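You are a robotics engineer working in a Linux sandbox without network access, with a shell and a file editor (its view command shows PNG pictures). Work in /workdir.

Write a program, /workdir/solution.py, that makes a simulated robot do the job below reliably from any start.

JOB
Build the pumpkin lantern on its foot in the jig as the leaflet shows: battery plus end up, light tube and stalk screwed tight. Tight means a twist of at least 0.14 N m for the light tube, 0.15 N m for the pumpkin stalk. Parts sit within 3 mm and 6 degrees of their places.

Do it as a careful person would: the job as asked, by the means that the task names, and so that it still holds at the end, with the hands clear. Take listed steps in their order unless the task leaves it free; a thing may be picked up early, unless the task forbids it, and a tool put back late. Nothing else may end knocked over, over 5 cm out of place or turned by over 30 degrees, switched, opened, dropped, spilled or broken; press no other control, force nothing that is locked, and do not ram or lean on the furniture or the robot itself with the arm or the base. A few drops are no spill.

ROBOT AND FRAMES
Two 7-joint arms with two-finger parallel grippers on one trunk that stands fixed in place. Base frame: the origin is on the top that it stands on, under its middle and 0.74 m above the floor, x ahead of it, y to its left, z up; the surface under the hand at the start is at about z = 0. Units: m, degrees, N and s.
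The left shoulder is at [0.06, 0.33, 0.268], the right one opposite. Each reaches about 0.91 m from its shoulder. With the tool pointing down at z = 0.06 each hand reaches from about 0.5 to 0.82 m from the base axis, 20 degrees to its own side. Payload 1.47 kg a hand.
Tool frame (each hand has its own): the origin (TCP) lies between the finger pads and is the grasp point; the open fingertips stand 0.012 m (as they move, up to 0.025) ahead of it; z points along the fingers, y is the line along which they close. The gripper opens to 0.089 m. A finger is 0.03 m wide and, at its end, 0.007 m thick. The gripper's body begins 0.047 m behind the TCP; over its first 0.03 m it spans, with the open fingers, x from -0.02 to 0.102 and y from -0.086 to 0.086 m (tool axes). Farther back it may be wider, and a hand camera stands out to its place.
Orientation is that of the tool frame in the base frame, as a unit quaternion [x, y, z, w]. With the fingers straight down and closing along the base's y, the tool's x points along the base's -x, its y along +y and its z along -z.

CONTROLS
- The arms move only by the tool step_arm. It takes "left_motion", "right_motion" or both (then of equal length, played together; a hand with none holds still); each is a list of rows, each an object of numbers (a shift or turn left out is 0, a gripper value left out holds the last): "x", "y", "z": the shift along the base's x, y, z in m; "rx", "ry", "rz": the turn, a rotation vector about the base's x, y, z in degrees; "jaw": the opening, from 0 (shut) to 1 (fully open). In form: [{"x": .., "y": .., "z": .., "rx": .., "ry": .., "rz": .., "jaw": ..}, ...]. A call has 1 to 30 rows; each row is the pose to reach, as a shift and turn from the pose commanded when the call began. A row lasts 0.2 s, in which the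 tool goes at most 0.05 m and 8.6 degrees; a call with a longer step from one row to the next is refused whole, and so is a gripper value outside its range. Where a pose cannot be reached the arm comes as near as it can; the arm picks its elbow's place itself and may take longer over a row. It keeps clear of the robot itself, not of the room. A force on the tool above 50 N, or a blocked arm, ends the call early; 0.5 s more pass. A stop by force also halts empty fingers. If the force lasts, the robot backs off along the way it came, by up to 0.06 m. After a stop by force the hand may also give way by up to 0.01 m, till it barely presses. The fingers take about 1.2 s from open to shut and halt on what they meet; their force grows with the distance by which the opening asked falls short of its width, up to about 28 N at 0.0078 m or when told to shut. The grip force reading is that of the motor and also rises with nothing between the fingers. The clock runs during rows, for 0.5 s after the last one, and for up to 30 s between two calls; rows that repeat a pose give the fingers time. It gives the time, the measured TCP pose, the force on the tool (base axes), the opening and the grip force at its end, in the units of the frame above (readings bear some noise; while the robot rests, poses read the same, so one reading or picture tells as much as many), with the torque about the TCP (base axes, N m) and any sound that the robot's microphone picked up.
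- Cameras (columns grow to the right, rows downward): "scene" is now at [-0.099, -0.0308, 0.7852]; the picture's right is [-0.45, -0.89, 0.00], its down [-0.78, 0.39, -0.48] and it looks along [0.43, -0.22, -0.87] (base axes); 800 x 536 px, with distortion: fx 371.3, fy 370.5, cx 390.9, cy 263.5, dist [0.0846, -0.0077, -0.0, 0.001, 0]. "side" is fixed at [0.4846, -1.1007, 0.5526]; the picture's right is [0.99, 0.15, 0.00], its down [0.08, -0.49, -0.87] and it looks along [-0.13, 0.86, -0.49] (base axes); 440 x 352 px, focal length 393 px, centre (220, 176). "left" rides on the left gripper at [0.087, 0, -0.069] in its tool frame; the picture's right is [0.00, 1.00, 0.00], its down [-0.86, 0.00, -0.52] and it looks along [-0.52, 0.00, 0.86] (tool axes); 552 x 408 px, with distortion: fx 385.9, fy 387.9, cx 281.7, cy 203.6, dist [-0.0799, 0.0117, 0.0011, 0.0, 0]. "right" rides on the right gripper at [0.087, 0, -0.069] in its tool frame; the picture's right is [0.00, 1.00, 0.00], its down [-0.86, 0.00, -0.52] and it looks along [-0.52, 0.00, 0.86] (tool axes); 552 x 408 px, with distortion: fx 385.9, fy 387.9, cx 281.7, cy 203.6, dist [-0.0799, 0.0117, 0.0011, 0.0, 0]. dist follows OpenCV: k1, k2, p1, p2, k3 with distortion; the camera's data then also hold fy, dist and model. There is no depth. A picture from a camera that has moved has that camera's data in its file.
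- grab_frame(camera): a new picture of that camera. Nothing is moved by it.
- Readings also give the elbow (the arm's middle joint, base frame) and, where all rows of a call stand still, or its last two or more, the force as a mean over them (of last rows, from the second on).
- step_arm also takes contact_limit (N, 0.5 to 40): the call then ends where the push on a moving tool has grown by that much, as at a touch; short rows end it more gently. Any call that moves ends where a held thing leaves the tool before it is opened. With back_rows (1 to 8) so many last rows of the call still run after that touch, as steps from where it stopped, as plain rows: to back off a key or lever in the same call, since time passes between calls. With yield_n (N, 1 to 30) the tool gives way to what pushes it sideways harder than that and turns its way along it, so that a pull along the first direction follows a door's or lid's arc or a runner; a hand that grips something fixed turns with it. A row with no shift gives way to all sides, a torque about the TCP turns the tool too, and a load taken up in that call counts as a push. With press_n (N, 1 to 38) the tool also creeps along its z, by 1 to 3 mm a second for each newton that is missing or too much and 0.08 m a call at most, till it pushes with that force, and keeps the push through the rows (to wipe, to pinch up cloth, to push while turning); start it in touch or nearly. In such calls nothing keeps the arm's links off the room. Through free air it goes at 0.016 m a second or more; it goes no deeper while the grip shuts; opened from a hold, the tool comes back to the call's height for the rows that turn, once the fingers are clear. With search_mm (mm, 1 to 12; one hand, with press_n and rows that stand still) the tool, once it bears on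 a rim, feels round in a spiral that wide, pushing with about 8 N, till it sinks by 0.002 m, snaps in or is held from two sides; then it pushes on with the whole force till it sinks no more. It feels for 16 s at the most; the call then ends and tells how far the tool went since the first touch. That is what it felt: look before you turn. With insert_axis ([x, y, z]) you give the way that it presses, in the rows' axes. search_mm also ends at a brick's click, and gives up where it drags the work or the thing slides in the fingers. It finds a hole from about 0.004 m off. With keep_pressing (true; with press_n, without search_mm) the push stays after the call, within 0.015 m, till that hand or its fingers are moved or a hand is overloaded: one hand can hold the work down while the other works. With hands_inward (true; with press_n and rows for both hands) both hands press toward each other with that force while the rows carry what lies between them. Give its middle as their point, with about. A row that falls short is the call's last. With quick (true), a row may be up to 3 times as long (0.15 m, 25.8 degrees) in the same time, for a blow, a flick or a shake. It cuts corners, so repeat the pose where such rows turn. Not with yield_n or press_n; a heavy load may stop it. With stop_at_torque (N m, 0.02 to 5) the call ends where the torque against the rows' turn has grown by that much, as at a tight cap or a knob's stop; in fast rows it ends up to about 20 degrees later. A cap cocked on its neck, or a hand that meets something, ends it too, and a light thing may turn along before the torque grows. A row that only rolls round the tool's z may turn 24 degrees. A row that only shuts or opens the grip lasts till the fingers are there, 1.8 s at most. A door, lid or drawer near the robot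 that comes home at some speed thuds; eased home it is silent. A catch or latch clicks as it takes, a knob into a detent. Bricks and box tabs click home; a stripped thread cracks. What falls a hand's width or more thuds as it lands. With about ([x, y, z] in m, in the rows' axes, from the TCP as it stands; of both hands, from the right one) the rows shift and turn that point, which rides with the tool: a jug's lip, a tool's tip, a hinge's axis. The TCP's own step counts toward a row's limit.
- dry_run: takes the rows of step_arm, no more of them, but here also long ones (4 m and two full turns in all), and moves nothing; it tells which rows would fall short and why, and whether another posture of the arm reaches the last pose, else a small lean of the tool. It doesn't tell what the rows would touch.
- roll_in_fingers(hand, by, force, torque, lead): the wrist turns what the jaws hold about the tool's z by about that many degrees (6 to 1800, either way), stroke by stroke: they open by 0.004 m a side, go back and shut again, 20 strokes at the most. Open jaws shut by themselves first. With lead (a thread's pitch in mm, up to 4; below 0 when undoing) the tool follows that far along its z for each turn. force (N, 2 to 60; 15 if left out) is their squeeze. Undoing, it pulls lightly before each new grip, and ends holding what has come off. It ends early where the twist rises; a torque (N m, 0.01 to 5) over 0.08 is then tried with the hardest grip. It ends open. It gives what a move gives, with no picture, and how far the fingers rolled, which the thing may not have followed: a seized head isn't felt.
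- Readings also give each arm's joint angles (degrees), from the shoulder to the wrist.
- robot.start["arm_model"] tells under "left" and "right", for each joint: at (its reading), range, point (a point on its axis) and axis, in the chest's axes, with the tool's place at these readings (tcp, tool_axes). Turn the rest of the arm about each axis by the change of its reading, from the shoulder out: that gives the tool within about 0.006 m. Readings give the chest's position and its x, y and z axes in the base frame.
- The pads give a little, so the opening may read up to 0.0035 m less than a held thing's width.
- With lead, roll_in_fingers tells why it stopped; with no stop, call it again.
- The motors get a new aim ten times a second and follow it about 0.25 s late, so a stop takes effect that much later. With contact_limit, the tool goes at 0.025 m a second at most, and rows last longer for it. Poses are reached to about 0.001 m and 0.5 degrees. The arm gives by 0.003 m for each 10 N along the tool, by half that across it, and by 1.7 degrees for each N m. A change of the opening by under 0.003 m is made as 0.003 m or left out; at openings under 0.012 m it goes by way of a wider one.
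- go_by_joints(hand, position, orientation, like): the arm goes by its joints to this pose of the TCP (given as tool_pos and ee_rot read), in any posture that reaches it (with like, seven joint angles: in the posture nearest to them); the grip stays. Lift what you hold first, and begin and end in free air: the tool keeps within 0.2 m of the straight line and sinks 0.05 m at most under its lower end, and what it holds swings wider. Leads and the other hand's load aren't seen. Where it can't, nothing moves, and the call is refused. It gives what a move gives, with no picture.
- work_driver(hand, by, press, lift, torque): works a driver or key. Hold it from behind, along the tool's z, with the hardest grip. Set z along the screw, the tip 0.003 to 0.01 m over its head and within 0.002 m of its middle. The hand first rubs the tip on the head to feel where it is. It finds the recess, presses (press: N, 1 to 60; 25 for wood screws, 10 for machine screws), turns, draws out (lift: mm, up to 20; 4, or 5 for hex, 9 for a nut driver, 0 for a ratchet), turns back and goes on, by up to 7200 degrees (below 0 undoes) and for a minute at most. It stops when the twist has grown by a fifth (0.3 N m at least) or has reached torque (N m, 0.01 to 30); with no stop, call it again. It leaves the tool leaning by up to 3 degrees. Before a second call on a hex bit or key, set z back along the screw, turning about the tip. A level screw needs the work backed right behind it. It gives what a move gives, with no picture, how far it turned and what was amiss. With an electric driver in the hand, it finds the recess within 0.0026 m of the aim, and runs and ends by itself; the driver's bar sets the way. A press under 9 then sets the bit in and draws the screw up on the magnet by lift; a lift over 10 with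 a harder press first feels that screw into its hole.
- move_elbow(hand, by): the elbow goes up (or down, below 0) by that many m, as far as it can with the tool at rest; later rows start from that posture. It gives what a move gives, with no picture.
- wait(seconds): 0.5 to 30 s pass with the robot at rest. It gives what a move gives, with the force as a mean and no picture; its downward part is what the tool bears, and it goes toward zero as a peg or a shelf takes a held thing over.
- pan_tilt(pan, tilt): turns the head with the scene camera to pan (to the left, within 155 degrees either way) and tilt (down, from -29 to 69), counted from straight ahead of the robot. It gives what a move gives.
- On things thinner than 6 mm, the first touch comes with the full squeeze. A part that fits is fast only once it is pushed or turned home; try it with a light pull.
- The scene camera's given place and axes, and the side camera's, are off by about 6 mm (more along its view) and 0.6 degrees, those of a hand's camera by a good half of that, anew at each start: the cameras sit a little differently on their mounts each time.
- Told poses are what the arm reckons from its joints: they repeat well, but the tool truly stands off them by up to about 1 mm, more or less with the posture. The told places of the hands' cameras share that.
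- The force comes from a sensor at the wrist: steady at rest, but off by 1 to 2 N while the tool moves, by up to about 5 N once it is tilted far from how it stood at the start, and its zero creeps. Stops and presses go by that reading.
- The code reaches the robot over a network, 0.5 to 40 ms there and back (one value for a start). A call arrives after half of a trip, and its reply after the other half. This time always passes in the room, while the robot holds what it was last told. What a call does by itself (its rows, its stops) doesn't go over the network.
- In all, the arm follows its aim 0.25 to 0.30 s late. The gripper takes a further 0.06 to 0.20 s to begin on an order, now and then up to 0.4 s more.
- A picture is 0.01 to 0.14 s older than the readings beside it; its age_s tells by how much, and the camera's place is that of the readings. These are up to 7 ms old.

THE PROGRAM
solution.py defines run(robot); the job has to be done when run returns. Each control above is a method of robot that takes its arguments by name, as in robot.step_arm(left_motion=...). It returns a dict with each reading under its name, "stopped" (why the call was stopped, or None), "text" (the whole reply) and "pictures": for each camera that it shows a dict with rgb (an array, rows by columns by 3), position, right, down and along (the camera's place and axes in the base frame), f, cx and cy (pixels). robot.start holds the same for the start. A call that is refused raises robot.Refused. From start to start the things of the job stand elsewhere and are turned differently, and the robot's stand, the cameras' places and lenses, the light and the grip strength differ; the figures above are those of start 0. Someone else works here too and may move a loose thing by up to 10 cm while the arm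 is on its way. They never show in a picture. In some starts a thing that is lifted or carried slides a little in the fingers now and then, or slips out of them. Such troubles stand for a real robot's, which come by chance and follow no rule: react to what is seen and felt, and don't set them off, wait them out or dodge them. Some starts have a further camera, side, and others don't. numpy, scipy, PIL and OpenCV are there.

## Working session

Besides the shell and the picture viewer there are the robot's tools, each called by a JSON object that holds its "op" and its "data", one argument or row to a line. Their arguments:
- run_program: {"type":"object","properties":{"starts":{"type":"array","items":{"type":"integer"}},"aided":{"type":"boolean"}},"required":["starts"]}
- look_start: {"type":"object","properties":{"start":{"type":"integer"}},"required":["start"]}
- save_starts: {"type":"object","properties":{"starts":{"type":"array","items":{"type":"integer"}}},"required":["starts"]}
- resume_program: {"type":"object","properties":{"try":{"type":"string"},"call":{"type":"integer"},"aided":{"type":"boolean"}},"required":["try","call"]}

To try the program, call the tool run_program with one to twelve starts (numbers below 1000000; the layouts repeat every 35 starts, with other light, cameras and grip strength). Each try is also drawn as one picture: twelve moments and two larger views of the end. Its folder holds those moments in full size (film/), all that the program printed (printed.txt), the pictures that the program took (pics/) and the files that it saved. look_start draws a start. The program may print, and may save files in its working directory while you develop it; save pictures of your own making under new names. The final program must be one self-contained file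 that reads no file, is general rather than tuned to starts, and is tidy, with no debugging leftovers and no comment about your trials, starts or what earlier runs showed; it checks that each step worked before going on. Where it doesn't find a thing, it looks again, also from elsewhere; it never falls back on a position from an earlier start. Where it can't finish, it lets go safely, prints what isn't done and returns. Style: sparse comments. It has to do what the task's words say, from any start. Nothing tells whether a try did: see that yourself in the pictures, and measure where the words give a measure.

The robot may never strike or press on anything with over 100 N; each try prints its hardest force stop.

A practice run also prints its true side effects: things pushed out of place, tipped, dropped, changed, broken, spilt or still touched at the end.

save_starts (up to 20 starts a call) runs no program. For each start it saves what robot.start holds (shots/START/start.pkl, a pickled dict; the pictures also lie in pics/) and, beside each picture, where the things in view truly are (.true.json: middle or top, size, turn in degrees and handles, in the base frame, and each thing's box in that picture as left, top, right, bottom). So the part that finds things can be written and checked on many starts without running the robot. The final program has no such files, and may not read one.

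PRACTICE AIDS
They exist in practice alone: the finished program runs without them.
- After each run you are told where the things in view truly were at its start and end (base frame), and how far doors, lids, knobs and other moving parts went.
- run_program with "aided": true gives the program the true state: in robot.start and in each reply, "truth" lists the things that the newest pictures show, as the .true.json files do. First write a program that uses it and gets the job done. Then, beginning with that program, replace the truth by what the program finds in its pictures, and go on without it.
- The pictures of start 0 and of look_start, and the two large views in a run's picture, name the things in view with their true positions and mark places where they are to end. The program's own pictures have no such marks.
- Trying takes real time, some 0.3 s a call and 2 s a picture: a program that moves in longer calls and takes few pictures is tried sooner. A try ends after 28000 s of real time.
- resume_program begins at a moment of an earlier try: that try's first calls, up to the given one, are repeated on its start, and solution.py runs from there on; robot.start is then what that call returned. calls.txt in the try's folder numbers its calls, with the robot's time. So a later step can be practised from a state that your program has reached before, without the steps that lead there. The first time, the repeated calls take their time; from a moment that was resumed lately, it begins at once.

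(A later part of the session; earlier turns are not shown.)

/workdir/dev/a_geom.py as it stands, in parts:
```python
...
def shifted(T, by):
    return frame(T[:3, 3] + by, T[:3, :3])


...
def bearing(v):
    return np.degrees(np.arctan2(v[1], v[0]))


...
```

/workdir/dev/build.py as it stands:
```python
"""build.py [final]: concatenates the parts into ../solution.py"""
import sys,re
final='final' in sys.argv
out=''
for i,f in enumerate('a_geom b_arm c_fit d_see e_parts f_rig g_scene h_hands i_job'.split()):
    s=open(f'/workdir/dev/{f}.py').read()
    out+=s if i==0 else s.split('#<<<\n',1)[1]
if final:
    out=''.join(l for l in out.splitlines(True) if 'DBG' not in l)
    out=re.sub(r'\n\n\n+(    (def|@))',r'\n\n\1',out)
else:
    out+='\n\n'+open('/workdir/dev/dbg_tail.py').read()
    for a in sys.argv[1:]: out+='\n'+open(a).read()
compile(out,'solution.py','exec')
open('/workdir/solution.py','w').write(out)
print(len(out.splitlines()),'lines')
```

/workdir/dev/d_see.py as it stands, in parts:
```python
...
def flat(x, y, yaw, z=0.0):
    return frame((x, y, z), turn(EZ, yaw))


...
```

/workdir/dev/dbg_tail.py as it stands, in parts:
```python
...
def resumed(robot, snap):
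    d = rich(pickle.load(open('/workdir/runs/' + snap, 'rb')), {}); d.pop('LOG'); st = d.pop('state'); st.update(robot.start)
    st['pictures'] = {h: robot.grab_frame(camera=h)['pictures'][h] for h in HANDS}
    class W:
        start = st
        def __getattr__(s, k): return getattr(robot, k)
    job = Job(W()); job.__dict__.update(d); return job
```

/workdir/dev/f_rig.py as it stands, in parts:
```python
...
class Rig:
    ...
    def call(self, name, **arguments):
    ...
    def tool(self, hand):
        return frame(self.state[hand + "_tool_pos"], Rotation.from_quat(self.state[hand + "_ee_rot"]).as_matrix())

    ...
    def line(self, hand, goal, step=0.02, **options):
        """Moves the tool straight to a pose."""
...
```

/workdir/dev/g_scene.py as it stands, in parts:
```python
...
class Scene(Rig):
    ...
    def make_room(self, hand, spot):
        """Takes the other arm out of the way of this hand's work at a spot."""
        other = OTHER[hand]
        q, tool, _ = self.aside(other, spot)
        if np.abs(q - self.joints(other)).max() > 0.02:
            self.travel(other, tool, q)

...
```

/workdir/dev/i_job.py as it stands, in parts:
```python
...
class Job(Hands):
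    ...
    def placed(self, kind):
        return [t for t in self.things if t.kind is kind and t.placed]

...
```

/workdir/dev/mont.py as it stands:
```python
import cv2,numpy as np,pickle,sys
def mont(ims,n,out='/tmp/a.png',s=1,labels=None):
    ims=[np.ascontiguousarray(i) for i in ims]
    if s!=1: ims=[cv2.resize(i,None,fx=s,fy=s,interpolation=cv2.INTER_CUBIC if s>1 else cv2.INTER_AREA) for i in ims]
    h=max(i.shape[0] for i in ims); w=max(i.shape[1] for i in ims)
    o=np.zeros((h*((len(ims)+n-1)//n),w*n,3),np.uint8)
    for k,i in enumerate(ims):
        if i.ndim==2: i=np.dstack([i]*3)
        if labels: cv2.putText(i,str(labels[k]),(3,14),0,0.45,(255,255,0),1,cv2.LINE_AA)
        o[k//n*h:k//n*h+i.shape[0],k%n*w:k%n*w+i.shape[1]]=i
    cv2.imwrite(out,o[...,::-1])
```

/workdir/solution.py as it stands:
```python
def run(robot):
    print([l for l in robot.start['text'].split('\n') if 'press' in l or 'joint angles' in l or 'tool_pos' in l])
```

View /workdir/runs/021_start7/film.png

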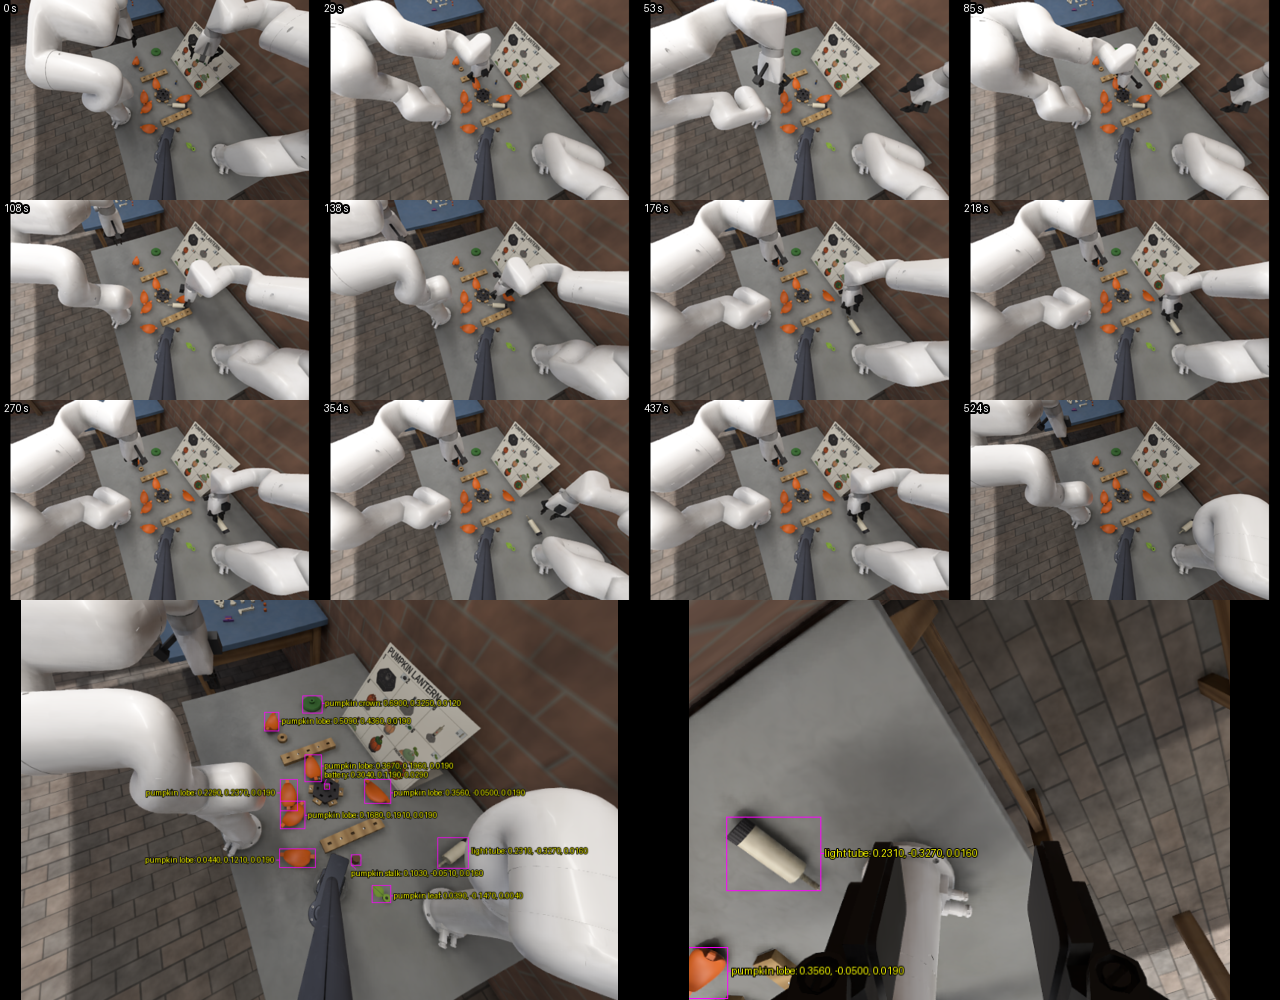

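```bash
cd /workdir; for s in 0 1 2 5 6 10 24; do echo "== $s"; grep -n -B3 -A2 "TROUBLE" runs/021_start$s/log.txt | cut -c1-220 | grep -v forces; done
```

```text
== 0
37-[340] pick lobe right q0.86 d0.6 a1.4 tilt12 w0.012 False [ 0.42 -0.3   0.02] [13.2 15. ] | err [-0.38 -0.37 -1.19] tilt 102/79
38-[345] grip right 0.0122 27.9
39-[359] held lobe right ['l', 'r'] q0.92 s0.97 [ 1.42 -0.1   5.07] [ -0.08 -30.38  -0.08] | err [-0.57 -1.29 -2.26] tilt 75/105
40:[359] TROUBLE add the lobe has slid in the right hand | hand_over:1752 < fetch:1844 < add:2030
41-[359] === add lobe 7
42-[366] held lobe right ['l', 'r'] q0.78 s0.97 [ 0.42  0.07 -0.91] [ 0.44 -0.34  0.34] | err [ 0.07 -0.67 -0.73] tilt 60/120
--
96-[724] grip right 0.0224 27.9
97-[729] held stalk right ['r'] q0.12 s0.77 [ 0.78 -0.14 -0.12] [ 0.01  0.   -0.04] | err [-2.19  3.02 -3.34] tilt 0/0
98-[740] held stalk right ['r', 'l'] q0.13 s0.53 [ 1.71 -0.29 -1.81] [ 0.02 -1.9   1.36] | err [-2.79  1.93 -1.42] tilt 2/0
99:[740] TROUBLE examine the stalk is not seen in the right hand | examine:1693
100-[758] pick stalk right q0.88 d0.3 a0.0 tilt0 w0.023 True [ 0.73 -0.33  0.01] [11.56 15.  ] | err [-0.44 -1.2  -2.  ] tilt 0/0
101-[762] grip right 0.024 27.7
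--
108-[924] proud -0.46626848995642844 True
109-[929] review [('leaf', 0.74), ('lobe', 0.89), ('lobe', 0.99), ('battery', 1.0), ('lobe', 0.81), ('lobe', 1.0), ('lobe', 0.93), ('crown', 0.96), ('lobe', 1.0)]
110-[932] cpu 53.343681452 wall 3018.628885269165 1060.1183252334595 MB 401
111:[932] TROUBLE run None | 
== 1
9-[86] down left [-0.15 -0.35 -0.91] F [0.1 0.1 1. ] M [0.   0.06 0.  ] 0.014 True []
10-[94] review [('battery', 0.9)]
11-[94] === add light tube 10
12:[103] TROUBLE add no way was found to grip the light tube | pick:1634 < fetch:1840 < add:2030
13-[103] === add light tube 10
14-[114] pick lobe left q0.91 d0.3 a0.1 tilt10 w0.012 False [ 0.3  -0.    0.03] [15. 15.] | err [ 0.36  0.43 -0.39] tilt 100/79
--
66-[571] pick lobe left q0.94 d0.6 a0.4 tilt9 w0.012 False [0.77 0.25 0.02] [15. 15.] | err [ 0.66 -0.39 -0.54] tilt 101/79
67-[575] grip left 0.0121 27.4
68-[577] stopped step_arm stopped in row 6 (left hand): the held thing left the tool; the commanded pose is now the measured one
69:[577] TROUBLE add the lobe slipped out of the left hand | call:1007 < line:1148 < withdraw:1525 < pick:1631 < fetch:1840 < add:2030
70-[577] === add lobe 4
71-[588] pick lobe right q0.95 d0.8 a0.5 tilt10 w0.012 False [ 0.29 -0.12  0.02] [15. 15.] | err [ 0.4   0.36 -0.85] tilt 80/101
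--
88-[701] === add crown 3
89-[713] pick crown left q0.89 d0.0 a0.0 tilt0 w0.026 True [0.62 0.39 0.01] [15. 15.] | err [ 3.92 52.23  0.3 ] tilt 0/0
90-[718] grip left 0.0 22.9
91:[719] TROUBLE add the left hand closed to 0 mm, not 26 mm | grip:1568 < pick:1628 < fetch:1840 < add:2030
92-[720] === add crown 3
93:[724] TROUBLE add the crown is not where it was | pick:1600 < fetch:1840 < add:2030
94-[724] === add crown 3
95-[733] pick crown left q0.88 d0.1 a0.0 tilt0 w0.026 True [0.62 0.33 0.01] [15. 15.] | err [ 0.84 -0.17  0.04] tilt 0/0
--
115-[968] proud -0.3328369481831739 True
116-[974] review [('battery', 1.0), ('crown', 0.96), ('lobe', 1.0), ('lobe', 1.0), ('lobe', 0.95), ('leaf', 0.88), ('lobe', 0.89), ('lobe', 0.97), ('lobe', 0.93)]
117-[976] cpu 64.948368658 wall 3017.4127719402313 1080.3089816570282 MB 384
118:[976] TROUBLE run None | 
== 2
67-[554] pick lobe left q0.77 d3.3 a1.8 tilt11 w0.012 False [0.19 0.03 0.02] [15. 15.] | err [-0.72  0.81  0.93] tilt 101/79
68-[559] grip left 0.012 27.6
69-[560] stopped step_arm stopped in row 6 (left hand): the held thing left the tool; the commanded pose is now the measured one
70:[560] TROUBLE add the lobe slipped out of the left hand | call:1007 < line:1148 < withdraw:1525 < pick:1631 < fetch:1840 < add:2030
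71-[560] === add lobe 4
72-[571] pick lobe right q0.75 d3.6 a1.3 tilt9 w0.012 False [ 0.28 -0.41  0.02] [15. 15.] | err [-2.13 -0.17  0.51] tilt 101/79
--
111-[936] proud -0.3709763404508848 True
112-[942] review [('leaf', 0.87), ('lobe', 0.88), ('lobe', 1.0), ('lobe', 0.86), ('crown', 0.91), ('lobe', 0.91), ('lobe', 1.0), ('battery', 1.0), ('lobe', 0.94)]
113-[945] cpu 59.853492669 wall 3017.895482778549 1047.301514863968 MB 398
114:[945] TROUBLE run None | 
== 5
102-[908] proud 0.02059077182361979 True
103-[914] review [('leaf', 0.92), ('battery', 1.0), ('crown', 0.97), ('lobe', 1.0), ('lobe', 0.94), ('lobe', 0.87), ('lobe', 0.94), ('lobe', 0.88), ('lobe', 1.0)]
104-[916] cpu 50.95189478 wall 3040.343803882599 1004.5971367359161 MB 403
105:[916] TROUBLE run None | 
== 6
100-[875] proud 0.08085034044241768 True
101-[881] review [('lobe', 0.91), ('lobe', 1.0), ('lobe', 1.0), ('lobe', 0.89), ('leaf', 0.75), ('battery', 1.0), ('lobe', 0.89), ('lobe', 0.96), ('crown', 0.96)]
102-[884] cpu 52.723798164 wall 3037.858569383621 963.4323184490204 MB 378
103:[884] TROUBLE run None | 
== 10
64-[556] held lobe right ['r'] q0.84 s0.81 [1.22 0.45 0.56] [0.03 0.   0.01] | err [ 0.03  0.69 -1.27] tilt 180/0
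65-[564] down right [0.88 0.14 0.33] F [-0.3  0.4  0.5] M [ 0.2  -0.14 -0.03] 0.0121 True []
66-[567] === add lobe 5
67:[581] TROUBLE add the lobe is not where it was | pick:1600 < fetch:1840 < add:2030
68-[581] === add lobe 5
69-[595] pick lobe left q0.63 d0.2 a0.1 tilt25 w0.0195 False [0.27 0.13 0.03] [11.18 15.  ] | err [-0.66 -0.21  0.44] tilt 78/101
--
105-[914] proud -0.1829977473938038 True
106-[919] review [('leaf', 0.93), ('crown', 0.96), ('lobe', 1.0), ('lobe', 0.84), ('battery', 1.0), ('lobe', 0.93), ('lobe', 1.0), ('lobe', 0.91), ('lobe', 0.84)]
107-[921] cpu 60.774788787 wall 3017.1213250160217 1057.6854434013367 MB 393
108:[921] TROUBLE run None | 
== 24
27-[294] pick lobe right q0.94 d0.5 a0.9 tilt11 w0.012 False [ 0.33 -0.08  0.02] [13.73 15.  ] | err [-1.14  0.7  -0.1 ] tilt 101/79
28-[299] grip right 0.012 28.1
29-[301] stopped step_arm stopped in row 6 (right hand): the held thing left the tool; the commanded pose is now the measured one
30:[301] TROUBLE add the lobe slipped out of the right hand | call:1007 < line:1148 < withdraw:1525 < pick:1631 < fetch:1840 < add:2030
31-[301] === add lobe 8
32-[316] pick lobe left q0.92 d0.9 a0.5 tilt22 w0.012 False [ 0.14 -0.16  0.02] [15.   14.85] | err [-0.64  1.03 -0.71] tilt 100/79
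--
106-[906] proud -0.1658742677442815 True
107-[912] review [('leaf', 0.92), ('lobe', 0.95), ('lobe', 0.91), ('crown', 0.98), ('lobe', 1.0), ('battery', 1.0), ('lobe', 0.97), ('lobe', 1.0), ('lobe', 0.96)]
108-[915] cpu 55.848052278 wall 3035.7597761154175 996.8573637008667 MB 371
109:[915] TROUBLE run None | 
```

```bash
cd /workdir; for s in 0 1 2 5 6 10 24; do echo "== $s"; sed -n '/add leaf/,$p' runs/021_start$s/log.txt | cut -c1-200 | grep -v "] grip" | grep -v "TROUBLE run" | grep -v cpu | sed 's/np.float64//g' | awk '{print substr($0,1,170)}' | grep -v "add " | sed "s/('lobe', [0-9.]*),* *//g"; done
```

```text
== 0
[676] pick leaf right q0.91 d0.4 a0.1 tilt0 w0.022 True [ 0.6  -0.52  0.  ] [ 1.75 15.  ] | err [-1.28 -0.57 -1.94] tilt 0/0
[685] held leaf right ['r'] q0.20 s0.87 [ 0.57  0.31 -0.54] [-0.06 -1.04 -0.23] | err [ 1.75  1.84 -0.88] tilt 1/1
[700] held leaf right ['r', 'l'] q0.44 s0.57 [ 0.82  0.4  -1.09] [-0.13  0.55  7.47] | err [-0.22 -0.47  0.06] tilt 0/2
[705] down right [ 0.41  0.47 -0.46] F [-0.7 -0.4  1.6] M [ 0.02 -0.04 -0.01] 0.0211 True ['hardest press of base, trunk or arm so far: 31 N']
[710] review [('battery', 1.0), ('crown', 0.95), ('leaf', 0.93)]
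[720] pick stalk right q0.82 d1.5 a0.0 tilt20 w0.023 False [ 0.78 -0.23  0.01] [ 7.96 15.  ] | err [ 1.16  0.4  -2.76] tilt 0/0
[729] held stalk right ['r'] q0.12 s0.77 [ 0.78 -0.14 -0.12] [ 0.01  0.   -0.04] | err [-2.19  3.02 -3.34] tilt 0/0
[740] held stalk right ['r', 'l'] q0.13 s0.53 [ 1.71 -0.29 -1.81] [ 0.02 -1.9   1.36] | err [-2.79  1.93 -1.42] tilt 2/0
[740] TROUBLE examine the stalk is not seen in the right hand | examine:1693
[758] pick stalk right q0.88 d0.3 a0.0 tilt0 w0.023 True [ 0.73 -0.33  0.01] [11.56 15.  ] | err [-0.44 -1.2  -2.  ] tilt 0/0
[767] held stalk right ['r'] q0.73 s0.90 [-0.76  1.03 -0.44] [ 0.02 -0.    0.22] | err [ 0.63 -0.77 -0.86] tilt 0/1
[771] down right [ 0.94 -0.6   6.63] F [-1.6 -0.8  0.6] M [ 0.04 -0.03 -0.04] 0.024 True ['hardest press of base, trunk or arm so far: 31 N']
[834] roll right [ -1.46   0.47 180.79] F [-0.2 -0.2  0.1] M [ 0.02 -0.02 -0.03] 0.0358 False ['hardest press of base, trunk or arm so far: 31 N', 'fingers rolled: 1100.0
[895] roll right [ -1.15   1.88 180.49] F [-0.1 -0.1  0.4] M [ 0.01  0.01 -0.02] 0.0355 False ['hardest press of base, trunk or arm so far: 31 N', 'fingers rolled: 900.0'
[919] stopped roll_in_fingers the twist at the wrist rose to the torque asked for
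[919] roll right [ -1.22   1.53 180.29] F [-0.7  0.3  0.6] M [-0.06 -0.08 -0.03] 0.0346 True ['hardest press of base, trunk or arm so far: 31 N', 'fingers rolled: 133.0',
[924] proud -0.46626848995642844 True
[929] review [('leaf', 0.74), ('battery', 1.0), ('crown', 0.96), ]
== 1
[765] pick leaf left q0.80 d0.4 a0.4 tilt0 w0.022 True [0.27 0.1  0.  ] [2.88 2.93] | err [ 1.19 -0.33 -0.14] tilt 0/0
[775] held leaf left ['l'] q0.88 s0.88 [ 1.22 -0.32  0.5 ] [-0.06  0.    0.4 ] | err [ 0.74  0.17 -1.17] tilt 0/0
[780] down left [-0.09  0.91 -0.9 ] F [ 0.1 -0.1  1.3] M [-0.04  0.02  0.  ] 0.0215 True []
[787] review [('battery', 1.0), ('crown', 0.98), ('leaf', 0.93)]
[794] pick stalk left q0.88 d0.4 a0.0 tilt0 w0.023 True [ 0.18 -0.15  0.01] [13.45 15.  ] | err [ 1.6  -0.22 -0.32] tilt 0/0
[804] held stalk left ['l'] q0.72 s0.85 [ 0.95 -0.44  0.04] [ 0.04  0.22 -0.73] | err [ 0.77 -0.21 -0.76] tilt 0/0
[808] down left [-0.22  0.17  6.76] F [-0.5  0.3  1.1] M [-0.04  0.04  0.  ] 0.0226 True []
[869] roll left [  0.53  -0.34 181.23] F [0.3 0.2 0.1] M [-0.04  0.03  0.  ] 0.0347 False ['fingers rolled: 970.0', 'strokes: 6']
[928] roll left [  1.3   -2.25 178.23] F [0.5 0.3 0. ] M [-0.04  0.07  0.  ] 0.0347 False ['fingers rolled: 900.0', 'strokes: 6']
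[963] stopped roll_in_fingers the twist at the wrist rose to the torque asked for
[963] roll left [  0.24  -0.9  177.03] F [ 0.6  0.  -0.1] M [-0.01  0.08 -0.01] 0.0347 True ['fingers rolled: 291.0', 'strokes: 4']
[968] proud -0.3328369481831739 True
[974] review [('battery', 1.0), ('crown', 0.96), ('leaf', 0.88), ]
== 2
[719] pick leaf right q0.91 d0.2 a0.1 tilt0 w0.022 True [ 0.39 -0.36  0.  ] [ 2.99 15.  ] | err [-1.07  1.8  -0.71] tilt 0/0
[728] held leaf right ['r'] q0.87 s0.89 [-0.6  -0.3   0.57] [ 0.01 -0.61  0.26] | err [-2.42  1.21 -1.59] tilt 1/0
[733] down right [-0.95  0.14 -1.9 ] F [-0.4 -0.3  0.8] M [-0.04  0.   -0.01] 0.0211 True []
[738] review [('crown', 0.96), ('battery', 1.0), ('leaf', 0.87)]
[751] pick stalk right q0.87 d1.5 a0.0 tilt0 w0.023 True [ 0.41 -0.22  0.02] [14.18 15.  ] | err [-0.95  0.71  0.42] tilt 0/0
[760] held stalk right ['r'] q0.57 s0.94 [-0.61 -0.44  0.64] [ 0.1  -0.84 -0.3 ] | err [-1.18  1.5  -0.13] tilt 1/0
[770] held stalk right ['r', 'l'] q0.68 s0.59 [-0.32 -0.45  0.2 ] [ 0.12 -0.86 -0.46] | err [-0.84  1.43  0.11] tilt 1/0
[774] down right [0.56 0.52 7.11] F [ 0.2 -1.   0.1] M [0.08 0.04 0.  ] 0.024 True []
[836] roll right [  1.05   0.78 185.49] F [ 0.  -0.3 -0.6] M [0.04 0.01 0.  ] 0.0355 False ['fingers rolled: 1020.0', 'strokes: 7']
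[896] roll right [  1.17   1.37 181.99] F [ 0.1 -0.1 -0.6] M [ 0.02  0.01 -0.01] 0.0343 False ['fingers rolled: 900.0', 'strokes: 6']
[931] stopped roll_in_fingers the twist at the wrist rose to the torque asked for
[931] roll right [  1.48   1.76 181.29] F [ 0.2  0.1 -0.3] M [ 0.    0.02 -0.02] 0.0343 True ['fingers rolled: 264.0', 'strokes: 4']
[936] proud -0.3709763404508848 True
[942] review [('leaf', 0.87), ('crown', 0.91), ('battery', 1.0), ]
== 5
[693] pick leaf right q0.88 d1.5 a0.2 tilt0 w0.022 True [ 0.56 -0.15  0.  ] [ 2.66 15.  ] | err [ 1.7  -0.78 -1.04] tilt 0/0
[707] held leaf right ['r'] q0.86 s0.87 [ 0.1  -0.66  0.39] [ 0.22 -0.82  0.15] | err [ 0.94 -0.54 -1.8 ] tilt 1/0
[713] down right [ 0.17  0.93 -1.63] F [-0.6 -0.6  1.8] M [0.   0.09 0.  ] 0.0211 True []
[717] review [('battery', 1.0), ('crown', 0.96), ('leaf', 0.95)]
[730] pick stalk right q0.91 d0.7 a0.0 tilt0 w0.023 True [ 0.46 -0.07  0.01] [ 9.72 15.  ] | err [ 0.42 -0.88 -1.97] tilt 0/0
[739] held stalk right ['r'] q0.68 s0.87 [ 0.68 -0.52 -0.76] [ 0.21  0.03 -0.63] | err [ 0.16 -0.93 -0.92] tilt 0/0
[744] down right [-0.1   0.07  6.07] F [0.5 0.  0.5] M [0.05 0.04 0.  ] 0.0227 True []
[807] roll right [ -1.02  -0.75 179.68] F [0.4 0.3 0.2] M [-0.07  0.07  0.  ] 0.0347 False ['fingers rolled: 1020.0', 'strokes: 7']
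[867] roll right [ -0.96  -0.97 176.48] F [0.7 0.2 0.3] M [-0.06  0.13  0.  ] 0.0347 False ['fingers rolled: 900.0', 'strokes: 6']
[903] stopped roll_in_fingers the twist at the wrist rose to the torque asked for
[903] roll right [ -0.47  -1.33 175.78] F [0.6 0.2 0.5] M [-0.06  0.11  0.  ] 0.0347 True ['fingers rolled: 276.0', 'strokes: 4']
[908] proud 0.02059077182361979 True
[914] review [('leaf', 0.92), ('battery', 1.0), ('crown', 0.97), ]
== 6
[655] pick leaf right q0.76 d1.1 a0.2 tilt0 w0.022 True [ 0.54 -0.42  0.  ] [ 3.14 15.  ] | err [ 0.65 -1.2  -0.55] tilt 0/0
[664] held leaf right ['r'] q0.95 s0.86 [ 0.18  0.41 -0.04] [ 0.39 -1.18  2.75] | err [ 0.52  0.08 -0.53] tilt 1/0
[668] down right [-0.16  0.67 -0.77] F [-0.8 -1.2  0.9] M [0.11 0.02 0.  ] 0.0216 True []
[674] review [('battery', 1.0), ('crown', 0.99), ('leaf', 0.94)]
[682] pick stalk right q0.85 d0.4 a0.0 tilt0 w0.023 True [ 0.71 -0.41  0.01] [13.14 15.  ] | err [ 1.43 -0.99 -0.62] tilt 0/0
[692] held stalk right ['r'] q0.88 s0.92 [ 0.88  0.74 -0.85] [ 0.26  0.39 -0.13] | err [ 1.12 -1.28 -0.55] tilt 1/0
[695] down right [ 0.43  0.44 11.58] F [-0.7 -0.4  0.8] M [0.01 0.02 0.  ] 0.0236 True []
[712] felt right [ 2.32 -2.17  6.38] F [-2.3  1.1  7.2] M [ 0.18 -0.05 -0.01] 0.0228 False ['the right tool went since the first touch: [0.0012, -0.0032, -0.0049]']
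[714] down right [ 1.92 -2.82  6.19] F [-0.9  0.3  0.9] M [ 0.16 -0.02 -0.02] 0.0228 True []
[776] roll right [  1.49   0.63 183.14] F [ 0.  -0.3 -0.3] M [ 0.02  0.01 -0.01] 0.0348 False ['fingers rolled: 1000.0', 'strokes: 7']
[836] roll right [  0.69  -0.27 182.64] F [ 0.1 -0.4 -0.2] M [ 0.05  0.01 -0.01] 0.0348 False ['fingers rolled: 900.0', 'strokes: 6']
[870] stopped roll_in_fingers the twist at the wrist rose to the torque asked for
[870] roll right [  0.72   0.72 181.94] F [-0.4 -0.4 -0.1] M [ 0.05 -0.07 -0.01] 0.0348 True ['fingers rolled: 264.0', 'strokes: 4']
[875] proud 0.08085034044241768 True
[881] review [('leaf', 0.75), ('battery', 1.0), ('crown', 0.96)]
== 10
[677] pick leaf left q0.91 d0.4 a0.2 tilt0 w0.022 True [ 0.13 -0.1   0.  ] [ 3.6 15. ] | err [-0.28 -0.72 -0.11] tilt 0/0
[686] held leaf left ['l'] q0.75 s0.89 [-1.11  1.36  0.72] [ 0.03 -1.22 -0.11] | err [-1.06  0.77 -0.95] tilt 1/1
[690] down left [ 0.01  0.36 -1.51] F [0.  0.1 1.8] M [-0.03  0.1   0.02] 0.0212 True []
[696] review [('crown', 0.97), ('battery', 1.0), ('leaf', 0.87)]
[710] pick stalk right q0.90 d1.0 a0.0 tilt0 w0.023 True [ 0.27 -0.07  0.01] [13.74 15.  ] | err [-1.25 -1.02 -0.01] tilt 0/0
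[721] held stalk right ['r'] q0.61 s0.84 [0.21 1.73 0.03] [0.25 0.82 0.3 ] | err [-2.05 -1.27 -0.13] tilt 1/0
[728] posture [ -58.  -58.   14.  114. -147.  -80.  -19.] [ -16.  -79.   13.  137.    7.   75. -167.]
[728] refused left [ -58.  -58.   14.  114. -147.  -80.  -19.] [-21. -74.  26. 133. -77.  -5. -65.]
[731] refused left [ -9. -68.  26. 132. -90.   6. -59.] [  16.  -90.   37.  153.   -7.   70. -110.]
[733] posture [ 43. -58.  25. 139. -80.  73. -68.] [  4. -79.  32. 142. -48.  38. -85.]
[735] posture [ 54. -66.  26. 150. -39.  87. -78.] [  16.  -90.   37.  153.   -7.   70. -110.]
[744] posture [ 93. -68.  17. 148. -40. 133.  89.] [   8. -112.   28.  156.  -10.   89.   19.]
[750] held stalk right ['r', 'l'] q0.79 s0.56 [ 0.6   1.67 -0.36] [ 0.21 -0.07  1.39] | err [-1.87 -1.42  0.35] tilt 0/0
[754] down right [-0.06  0.03  7.24] F [-0.7 -0.9  0.5] M [ 0.05 -0.07 -0.02] 0.0229 True []
[814] roll right [ -1.04  -0.   181.18] F [-0.3 -0.2 -0.3] M [ 0.02 -0.05 -0.01] 0.0347 False ['fingers rolled: 940.0', 'strokes: 6']
[873] roll right [  0.03   0.04 178.58] F [ 0.3 -1.1  0.1] M [ 0.14  0.04 -0.01] 0.0353 False ['fingers rolled: 900.0', 'strokes: 6']
[909] stopped roll_in_fingers the twist at the wrist rose to the torque asked for
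[909] roll right [ -0.94   1.2  176.68] F [ 0.  -0.7 -0.6] M [ 0.08 -0.01 -0.01] 0.0347 True ['fingers rolled: 318.0', 'strokes: 4']
[914] proud -0.1829977473938038 True
[919] review [('leaf', 0.93), ('crown', 0.96), ('battery', 1.0), ]
== 24
[691] pick leaf right q0.95 d0.2 a0.2 tilt0 w0.022 True [ 0.65 -0.33  0.  ] [ 3.66 15.  ] | err [-0.51 -0.37 -0.04] tilt 0/0
[700] held leaf right ['r'] q0.95 s0.83 [ 0.31 -1.35  0.55] [-0.03 -0.66  6.34] | err [-1.81  0.91 -0.6 ] tilt 1/0
[705] down right [ 0.31  0.88 18.42] F [-0.4  0.7  0.4] M [-0.08  0.01  0.  ] 0.0204 True []
[708] stopped step_arm stopped in row 5 (right hand): it sank and bears again, or is held from two sides; the commanded pose is now the measured one
[708] felt right [-0.3   1.03 -1.28] F [-0.9  0.6  1.5] M [-0.13 -0.03  0.  ] 0.0204 True ['the right tool went since the first touch: [-0.001, 0.0002, -0.0197]']
[709] down right [-0.26  1.19 -1.28] F [-1.5  0.4  1.4] M [-0.11 -0.01  0.  ] 0.0204 True []
[716] review [('crown', 0.97), ('battery', 1.0), ('leaf', 0.84)]
[729] pick stalk right q0.89 d1.4 a0.0 tilt0 w0.023 True [ 0.41 -0.29  0.01] [2.91 3.83] | err [-0.    0.61  0.04] tilt 0/0
[739] held stalk right ['r'] q0.93 s0.89 [ 0.21 -0.35  0.01] [ 0.08 -1.5  -0.26] | err [0.81 0.19 0.33] tilt 1/0
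[743] down right [0.03 0.83 6.94] F [-0.6  0.6  0.9] M [-0.06 -0.06 -0.01] 0.0235 True []
[806] roll right [ -1.03   0.98 183.29] F [-0.1  0.8  0. ] M [-0.12 -0.01 -0.02] 0.0359 False ['fingers rolled: 1010.0', 'strokes: 7']
[866] roll right [ -3.79   0.95 182.69] F [0.1 0.9 0. ] M [-0.13  0.03 -0.01] 0.0349 False ['fingers rolled: 900.0', 'strokes: 6']
[901] stopped roll_in_fingers the twist at the wrist rose to the torque asked for
[901] roll right [ -1.67   0.77 182.99] F [0.  0.7 0.1] M [-0.09  0.    0.  ] 0.0344 True ['fingers rolled: 259.0', 'strokes: 4']
[906] proud -0.1658742677442815 True
[912] review [('leaf', 0.92), ('crown', 0.98), ('battery', 1.0), ]
```

```bash
cd /workdir/dev; python3 off.py 021_start0 740 4 | head -20
```

```text
leaf [ 0.39 -0.2   0.13] q0.91 s1.00 True 0
light tube [ 0.37 -0.19  0.07] q0.88 s0.97 True 0
lobe [ 0.36 -0.24  0.06] q0.89 s0.95 True 0
lobe [ 0.41 -0.22  0.06] q0.93 s0.88 True 0
battery [ 0.37 -0.19  0.03] q0.81 s1.00 True 0
lobe [ 0.34 -0.16  0.06] q0.90 s0.88 True 0
lobe [ 0.39 -0.14  0.06] q0.86 s0.89 True 0
lobe [ 0.33 -0.2   0.06] q0.74 s1.00 True 0
crown [ 0.37 -0.19  0.11] q0.75 s0.98 True 0
lobe [ 0.42 -0.18  0.06] q0.68 s0.88 True 0
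```

View /tmp/a.png

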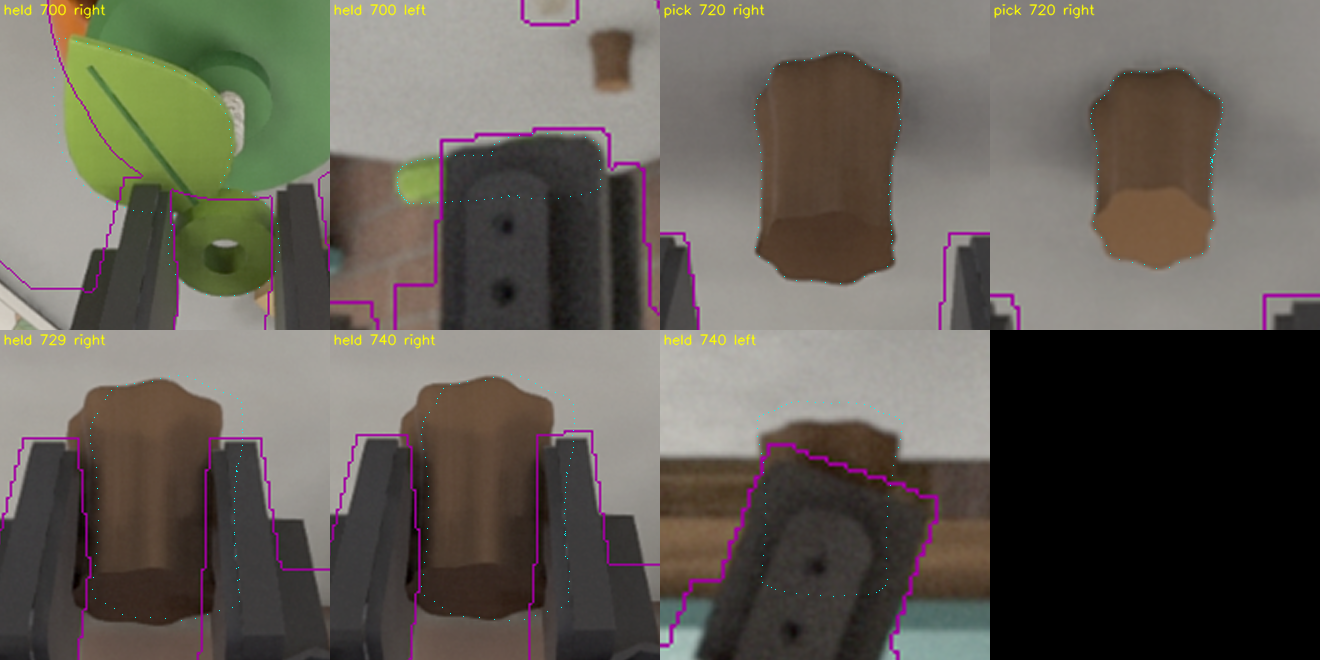

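```bash
cd /workdir; tail -5 runs/021_start6/calls.txt; wc -l runs/021_start6/calls.txt; cat dev/truth.py; python3 - <<'E'
import json,glob
f=sorted(glob.glob('/workdir/shots/6/pics/*scene*.true.json'))[0]
print(open(f).read()[:900])
E
cat > /tmp/r.py <<'E'
def run(robot):
    job = resumed(robot, '021_start6/end.pkl'); h = 'right'
    def look(tag):
        r = robot.grab_frame(camera=h); tr = r['truth']
        log(tag, [(t['name'][-5:], t['yaw'], t['centre'][2]) for t in tr if t['name'][-4:] in ('leaf', 'talk', 'rown', 'foot', 'tube')], 'M', job.state[h + '_moment'], 'F', job.state[h + '_ft_force'])
    stalk = job.placed(STALK)[0]
    job.make_room(h, job.foot[h][:3, 3])
    T = stalk.pose @ stalk.grasp.pose
    goals = np.array([shifted(T @ flat(0, 0, a), 0.06 * EZ) for a in range(0, 360, 30)])
    i = job.go(h, goals)
    job.jaw(h, 0.04); look('above')
    job.line(h, shifted(goals[i], -0.06 * EZ), 0.01)
    job.jaw(h, 0); job.call('wait', seconds=1); look('gripped')
    def spin(d):
        job.call('step_arm', right_motion=[{'rz': d / 2}, {'rz': d}, {'rz': d}, {'rz': d}]); look(f'spin {d} -> {bearing(job.tool(h)[:3, 0]):.1f}')
    for d in [1] * 6 + [3] * 8 + [10] * 3 + [-10] * 2 + [-3] * 16:
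        spin(d)
        if abs(job.state[h + '_moment'][2]) > 0.3: break
    job.jaw(h, 0.04); look('open')
E
cd dev; python3 build.py /tmp/r.py
```

```text
429 876.9 s step_arm
430 880.0 s go_by_joints
431 881.0 s wait
432 881.1 s grab_frame
433 883.6 s go_by_joints
433 runs/021_start6/calls.txt
import json,glob
def truth(s):
    th={}
    for f in glob.glob(f'/workdir/shots/{s}/pics/*.true.json'):
        for t in json.load(open(f))['things']: th[(t['name'],tuple(t['centre']))]=t
    return list(th.values())
{"time_s": 0.0, "things": [{"name": "battery", "centre": [0.349, -0.062, 0.025], "size": [0.014, 0.014, 0.05], "yaw": -6.0, "tilt": 0, "foot_top_z": [0.0, 0.051], "box": [364, 245, 371, 260]}, {"name": "pumpkin lobe", "centre": [0.075, -0.078, 0.019], "size": [0.039, 0.06, 0.112], "yaw": 60.0, "tilt": 79, "foot_top_z": [-0.01, 0.049], "box": [377, 353, 432, 385]}, {"name": "pumpkin lobe", "centre": [0.16, -0.183, 0.019], "size": [0.039, 0.06, 0.112], "yaw": 107.0, "tilt": 79, "foot_top_z": [-0.01, 0.049], "box": [420, 301, 465, 333]}, {"name": "pumpkin lobe", "centre": [0.316, 0.01, 0.037], "size": [0.039, 0.06, 0.112], "yaw": 138.0, "tilt": 101, "foot_top_z": [0.008, 0.067], "box": [322, 247, 355, 285]}, {"name": "pumpkin lobe", "centre": [0.233, -0.273, 0.019], "size": [0.039, 0.06, 0.112], "yaw": -138.0, "tilt": 79, "foot_top_z": [-0.01, 0.049], "box": [446, 263, 494, 293]}, {"name": 
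2153 lines
```

{"op": "resume_program", "data": {
  "try": "021_start6",
  "call": 433,
  "aided": true
}}

```text
start 6: the program ran to its end; ended at 948 s after 73 calls; force stops 0; side effects: none; picture: runs/030_start6/film.png
truly, at the start (base frame, m): battery middle [0.349, -0.062, 0.025], turned -6.0 degrees; pumpkin lobe middle [0.075, -0.078, 0.019], turned 60.0 degrees; pumpkin lobe middle [0.16, -0.183, 0.019], turned 107.0 degrees; pumpkin lobe middle [0.316, 0.01, 0.037], turned 138.0 degrees; pumpkin lobe middle [0.233, -0.273, 0.019], turned -138.0 degrees; pumpkin lobe middle [0.559, -0.189, 0.019], turned -141.0 degrees; pumpkin lobe middle [0.599, -0.526, 0.019], turned -140.0 degrees; pumpkin crown middle [0.205, 0.165, 0.012], turned 137.0 degrees; pumpkin leaf middle [0.543, -0.424, 0.004], turned -20.0 degrees; light tube middle [0.397, -0.344, 0.016], turned -50.0 degrees; pumpkin stalk middle [0.707, -0.406, 0.016], turned -151.0 degrees; lantern leaflet middle [0.555, 0.095, 0.133], turned -49.0 degrees; lantern foot middle [0.375, -0.191, 0.016], turned -45.0 degrees
truly, at the end (base frame, m): battery middle [0.375, -0.191, 0.029], turned -25.0 degrees; pumpkin lobe middle [0.361, -0.236, 0.06], turned -107.0 degrees; pumpkin lobe middle [0.407, -0.225, 0.06], turned -47.0 degrees; pumpkin lobe middle [0.343, -0.157, 0.061], turned 133.0 degrees; pumpkin lobe middle [0.388, -0.147, 0.061], turned 73.0 degrees; pumpkin lobe middle [0.42, -0.18, 0.06], turned 14.0 degrees; pumpkin lobe middle [0.33, -0.202, 0.061], turned -167.0 degrees; pumpkin crown middle [0.375, -0.192, 0.119], turned 123.0 degrees; pumpkin leaf middle [0.388, -0.208, 0.135], turned -53.0 degrees; light tube middle [0.375, -0.191, 0.085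], turned 43.0 degrees; pumpkin stalk middle [0.375, -0.191, 0.155], turned -177.0 degrees; lantern foot middle [0.375, -0.191, 0.016], turned -47.0 degrees; lantern leaflet middle [0.555, 0.095, 0.133], turned -49.0 degrees
```

```bash
cd /workdir; cut -c1-220 runs/030_start6/log.txt | sed "s/'//g"
```

```text
[899] above [(crown, 128.0, 0.119), ( leaf, -49.0, 0.135), ( tube, 48.0, 0.085), (stalk, -174.0, 0.155), ( foot, -43.0, 0.016)] M [0.07, -0.01, -0.01] F [0.0, -0.5, -0.3]
[904] gripped [(crown, 128.0, 0.119), ( leaf, -49.0, 0.135), ( tube, 48.0, 0.085), (stalk, -174.0, 0.155), ( foot, -43.0, 0.016)] M [0.07, -0.03, -0.01] F [-0.9, -0.5, -0.4]
[905] spin 1 -> -72.4 [(crown, 128.0, 0.119), ( leaf, -49.0, 0.135), ( tube, 48.0, 0.085), (stalk, -174.0, 0.155), ( foot, -43.0, 0.016)] M [0.04, -0.05, -0.06] F [-1.3, 0.0, -0.2]
[906] spin 1 -> -71.7 [(crown, 128.0, 0.119), ( leaf, -49.0, 0.135), ( tube, 48.0, 0.085), (stalk, -174.0, 0.155), ( foot, -43.0, 0.016)] M [0.02, -0.05, -0.07] F [-1.1, 0.2, -0.6]
[908] spin 1 -> -70.7 [(crown, 128.0, 0.119), ( leaf, -49.0, 0.135), ( tube, 48.0, 0.085), (stalk, -174.0, 0.155), ( foot, -43.0, 0.016)] M [0.11, 0.06, -0.03] F [-2.4, -0.2, 1.8]
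[909] spin 1 -> -69.6 [(crown, 128.0, 0.119), ( leaf, -49.0, 0.135), ( tube, 48.0, 0.085), (stalk, -173.0, 0.155), ( foot, -43.0, 0.016)] M [0.05, -0.03, -0.06] F [-1.4, 0.0, 0.0]
[910] spin 1 -> -68.5 [(crown, 128.0, 0.119), ( leaf, -49.0, 0.135), ( tube, 48.0, 0.085), (stalk, -173.0, 0.155), ( foot, -43.0, 0.016)] M [0.02, -0.02, -0.08] F [-0.6, 0.0, -0.2]
[912] spin 1 -> -67.6 [(crown, 128.0, 0.119), ( leaf, -48.0, 0.135), ( tube, 48.0, 0.085), (stalk, -173.0, 0.155), ( foot, -43.0, 0.016)] M [0.0, -0.04, -0.14] F [-0.5, -0.2, -0.2]
[913] spin 3 -> -64.8 [(crown, 128.0, 0.119), ( leaf, -48.0, 0.135), ( tube, 48.0, 0.085), (stalk, -173.0, 0.155), ( foot, -43.0, 0.016)] M [0.03, -0.03, -0.11] F [-0.5, -0.2, -0.7]
[915] spin 3 -> -61.8 [(crown, 128.0, 0.119), ( leaf, -48.0, 0.135), ( tube, 48.0, 0.085), (stalk, -173.0, 0.155), ( foot, -43.0, 0.016)] M [0.05, -0.01, -0.19] F [-0.3, -0.2, -0.1]
[916] spin 3 -> -59.0 [(crown, 131.0, 0.119), ( leaf, -46.0, 0.135), ( tube, 51.0, 0.085), (stalk, -170.0, 0.155), ( foot, -43.0, 0.016)] M [0.05, -0.03, -0.18] F [-0.5, -0.2, -0.4]
[918] spin 3 -> -55.8 [(crown, 134.0, 0.119), ( leaf, -43.0, 0.135), ( tube, 53.0, 0.085), (stalk, -167.0, 0.155), ( foot, -43.0, 0.016)] M [0.09, 0.05, -0.19] F [-2.4, 0.3, 0.5]
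[919] spin 3 -> -52.9 [(crown, 136.0, 0.119), ( leaf, -40.0, 0.135), ( tube, 56.0, 0.085), (stalk, -164.0, 0.155), ( foot, -43.0, 0.016)] M [0.05, -0.02, -0.15] F [-0.7, -0.2, -0.5]
[920] spin 3 -> -49.7 [(crown, 139.0, 0.119), ( leaf, -37.0, 0.135), ( tube, 59.0, 0.085), (stalk, -161.0, 0.155), ( foot, -43.0, 0.016)] M [0.05, -0.02, -0.15] F [-0.5, -0.2, -0.3]
[922] spin 3 -> -46.8 [(crown, 142.0, 0.119), ( leaf, -34.0, 0.135), ( tube, 62.0, 0.085), (stalk, -158.0, 0.155), ( foot, -43.0, 0.016)] M [0.02, -0.02, -0.14] F [-0.5, -0.1, -0.3]
[923] spin 3 -> -43.8 [(crown, 145.0, 0.119), ( leaf, -31.0, 0.135), ( tube, 65.0, 0.085), (stalk, -155.0, 0.155), ( foot, -43.0, 0.016)] M [0.05, -0.02, -0.11] F [-0.9, -0.2, -0.4]
[924] spin 10 -> -33.6 [(crown, 155.0, 0.119), ( leaf, -21.0, 0.135), ( tube, 75.0, 0.085), (stalk, -145.0, 0.155), ( foot, -43.0, 0.016)] M [0.09, 0.12, -0.01] F [-1.9, 0.1, 0.1]
[926] spin 10 -> -23.5 [(crown, 165.0, 0.119), ( leaf, -11.0, 0.135), ( tube, 85.0, 0.085), (stalk, -134.0, 0.155), ( foot, -43.0, 0.016)] M [0.05, -0.02, -0.03] F [-2.0, -0.2, 1.8]
[927] spin 10 -> -13.6 [(crown, 175.0, 0.119), ( leaf, -1.0, 0.135), ( tube, 95.0, 0.085), (stalk, -124.0, 0.155), ( foot, -43.0, 0.016)] M [0.15, -0.08, -0.03] F [-1.6, 0.9, 2.0]
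[928] spin -10 -> -23.2 [(crown, 166.0, 0.119), ( leaf, -10.0, 0.135), ( tube, 85.0, 0.085), (stalk, -134.0, 0.155), ( foot, -43.0, 0.016)] M [0.03, -0.09, 0.0] F [-0.9, 0.1, -0.3]
[930] spin -10 -> -33.6 [(crown, 155.0, 0.119), ( leaf, -21.0, 0.135), ( tube, 75.0, 0.085), (stalk, -145.0, 0.155), ( foot, -43.0, 0.016)] M [0.03, -0.03, -0.01] F [-0.6, -0.1, -0.2]
[931] spin -3 -> -36.4 [(crown, 152.0, 0.119), ( leaf, -24.0, 0.135), ( tube, 72.0, 0.085), (stalk, -147.0, 0.155), ( foot, -44.0, 0.016)] M [0.08, -0.02, 0.01] F [-0.5, -0.2, -0.6]
[933] spin -3 -> -39.4 [(crown, 149.0, 0.119), ( leaf, -27.0, 0.135), ( tube, 69.0, 0.085), (stalk, -150.0, 0.155), ( foot, -45.0, 0.016)] M [0.04, -0.02, 0.04] F [-0.3, 0.3, -0.4]
[934] spin -3 -> -42.5 [(crown, 146.0, 0.119), ( leaf, -30.0, 0.135), ( tube, 66.0, 0.085), (stalk, -154.0, 0.155), ( foot, -46.0, 0.016)] M [0.05, -0.03, 0.05] F [-0.9, 0.2, -0.1]
[935] spin -3 -> -45.3 [(crown, 143.0, 0.119), ( leaf, -33.0, 0.135), ( tube, 63.0, 0.085), (stalk, -156.0, 0.155), ( foot, -47.0, 0.016)] M [0.0, -0.02, 0.09] F [-1.1, 0.0, -0.3]
[937] spin -3 -> -48.2 [(crown, 141.0, 0.119), ( leaf, -35.0, 0.135), ( tube, 60.0, 0.085), (stalk, -159.0, 0.155), ( foot, -47.0, 0.016)] M [0.02, -0.04, 0.1] F [-0.7, -0.1, -0.2]
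[938] spin -3 -> -51.2 [(crown, 138.0, 0.119), ( leaf, -38.0, 0.135), ( tube, 57.0, 0.085), (stalk, -162.0, 0.155), ( foot, -47.0, 0.016)] M [0.09, 0.01, 0.16] F [-2.6, 0.2, 0.2]
[940] spin -3 -> -54.3 [(crown, 135.0, 0.119), ( leaf, -41.0, 0.135), ( tube, 54.0, 0.085), (stalk, -165.0, 0.155), ( foot, -47.0, 0.016)] M [0.04, -0.02, 0.16] F [-0.7, -0.2, -0.3]
[941] spin -3 -> -57.2 [(crown, 132.0, 0.119), ( leaf, -44.0, 0.135), ( tube, 51.0, 0.085), (stalk, -168.0, 0.155), ( foot, -47.0, 0.016)] M [0.16, -0.02, 0.19] F [0.0, 1.2, -0.2]
[942] spin -3 -> -60.3 [(crown, 129.0, 0.119), ( leaf, -47.0, 0.135), ( tube, 48.0, 0.085), (stalk, -171.0, 0.155), ( foot, -47.0, 0.016)] M [0.07, 0.06, 0.2] F [-2.2, 0.9, 0.2]
[944] spin -3 -> -63.1 [(crown, 126.0, 0.119), ( leaf, -50.0, 0.135), ( tube, 46.0, 0.085), (stalk, -174.0, 0.155), ( foot, -47.0, 0.016)] M [0.05, -0.03, 0.18] F [-0.6, -0.2, -0.5]
[945] spin -3 -> -66.2 [(crown, 123.0, 0.119), ( leaf, -53.0, 0.135), ( tube, 43.0, 0.085), (stalk, -177.0, 0.155), ( foot, -47.0, 0.016)] M [0.03, 0.0, 0.23] F [0.0, -0.4, -0.6]
[946] spin -3 -> -68.8 [(crown, 123.0, 0.119), ( leaf, -53.0, 0.135), ( tube, 43.0, 0.085), (stalk, -177.0, 0.155), ( foot, -47.0, 0.016)] M [0.04, -0.04, 0.33] F [-0.7, -0.6, -0.6]
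[948] open [(crown, 123.0, 0.119), ( leaf, -53.0, 0.135), ( tube, 43.0, 0.085), (stalk, -177.0, 0.155), ( foot, -47.0, 0.016)] M [0.09, -0.01, -0.01] F [-0.1, -0.6, -0.5]
```

```bash
cd /workdir/dev; sed -i 's/for d in \[1\].*/for d in [-2] * 22:/; s/> 0.3: break/> 1.3: break/' /tmp/r.py; python3 build.py /tmp/r.py
```

```text
2153 lines
```

{"op": "resume_program", "data": {
  "try": "021_start6",
  "call": 433,
  "aided": true
}}

```text
start 6: the program ran to its end; ended at 935 s after 55 calls; force stops 0; side effects: none; picture: runs/031_start6/film.png
truly, at the start (base frame, m): battery middle [0.349, -0.062, 0.025], turned -6.0 degrees; pumpkin lobe middle [0.075, -0.078, 0.019], turned 60.0 degrees; pumpkin lobe middle [0.16, -0.183, 0.019], turned 107.0 degrees; pumpkin lobe middle [0.316, 0.01, 0.037], turned 138.0 degrees; pumpkin lobe middle [0.233, -0.273, 0.019], turned -138.0 degrees; pumpkin lobe middle [0.559, -0.189, 0.019], turned -141.0 degrees; pumpkin lobe middle [0.599, -0.526, 0.019], turned -140.0 degrees; pumpkin crown middle [0.205, 0.165, 0.012], turned 137.0 degrees; pumpkin leaf middle [0.543, -0.424, 0.004], turned -20.0 degrees; light tube middle [0.397, -0.344, 0.016], turned -50.0 degrees; pumpkin stalk middle [0.707, -0.406, 0.016], turned -151.0 degrees; lantern leaflet middle [0.555, 0.095, 0.133], turned -49.0 degrees; lantern foot middle [0.375, -0.191, 0.016], turned -45.0 degrees
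truly, at the end (base frame, m): pumpkin lobe middle [0.361, -0.236, 0.06], turned -107.0 degrees; pumpkin lobe middle [0.407, -0.225, 0.06], turned -47.0 degrees; pumpkin lobe middle [0.343, -0.157, 0.061], turned 133.0 degrees; pumpkin lobe middle [0.388, -0.147, 0.06], turned 73.0 degrees; pumpkin lobe middle [0.42, -0.18, 0.06], turned 13.0 degrees; pumpkin lobe middle [0.33, -0.201, 0.061], turned -167.0 degrees; pumpkin crown middle [0.375, -0.191, 0.119], turned 122.0 degrees; pumpkin leaf middle [0.388, -0.208, 0.135], turned -55.0 degrees; light tube middle [0.375, -0.191, 0.085], turned 43.0 degrees; pumpkin stalk middle [0.375, -0.191, 0.155], turned 179.0 degrees; lantern foot middle [0.375, -0.191, 0.016], turned -47.0 degrees; lantern leaflet middle [0.555, 0.095, 0.133], turned -49.0 degrees
```

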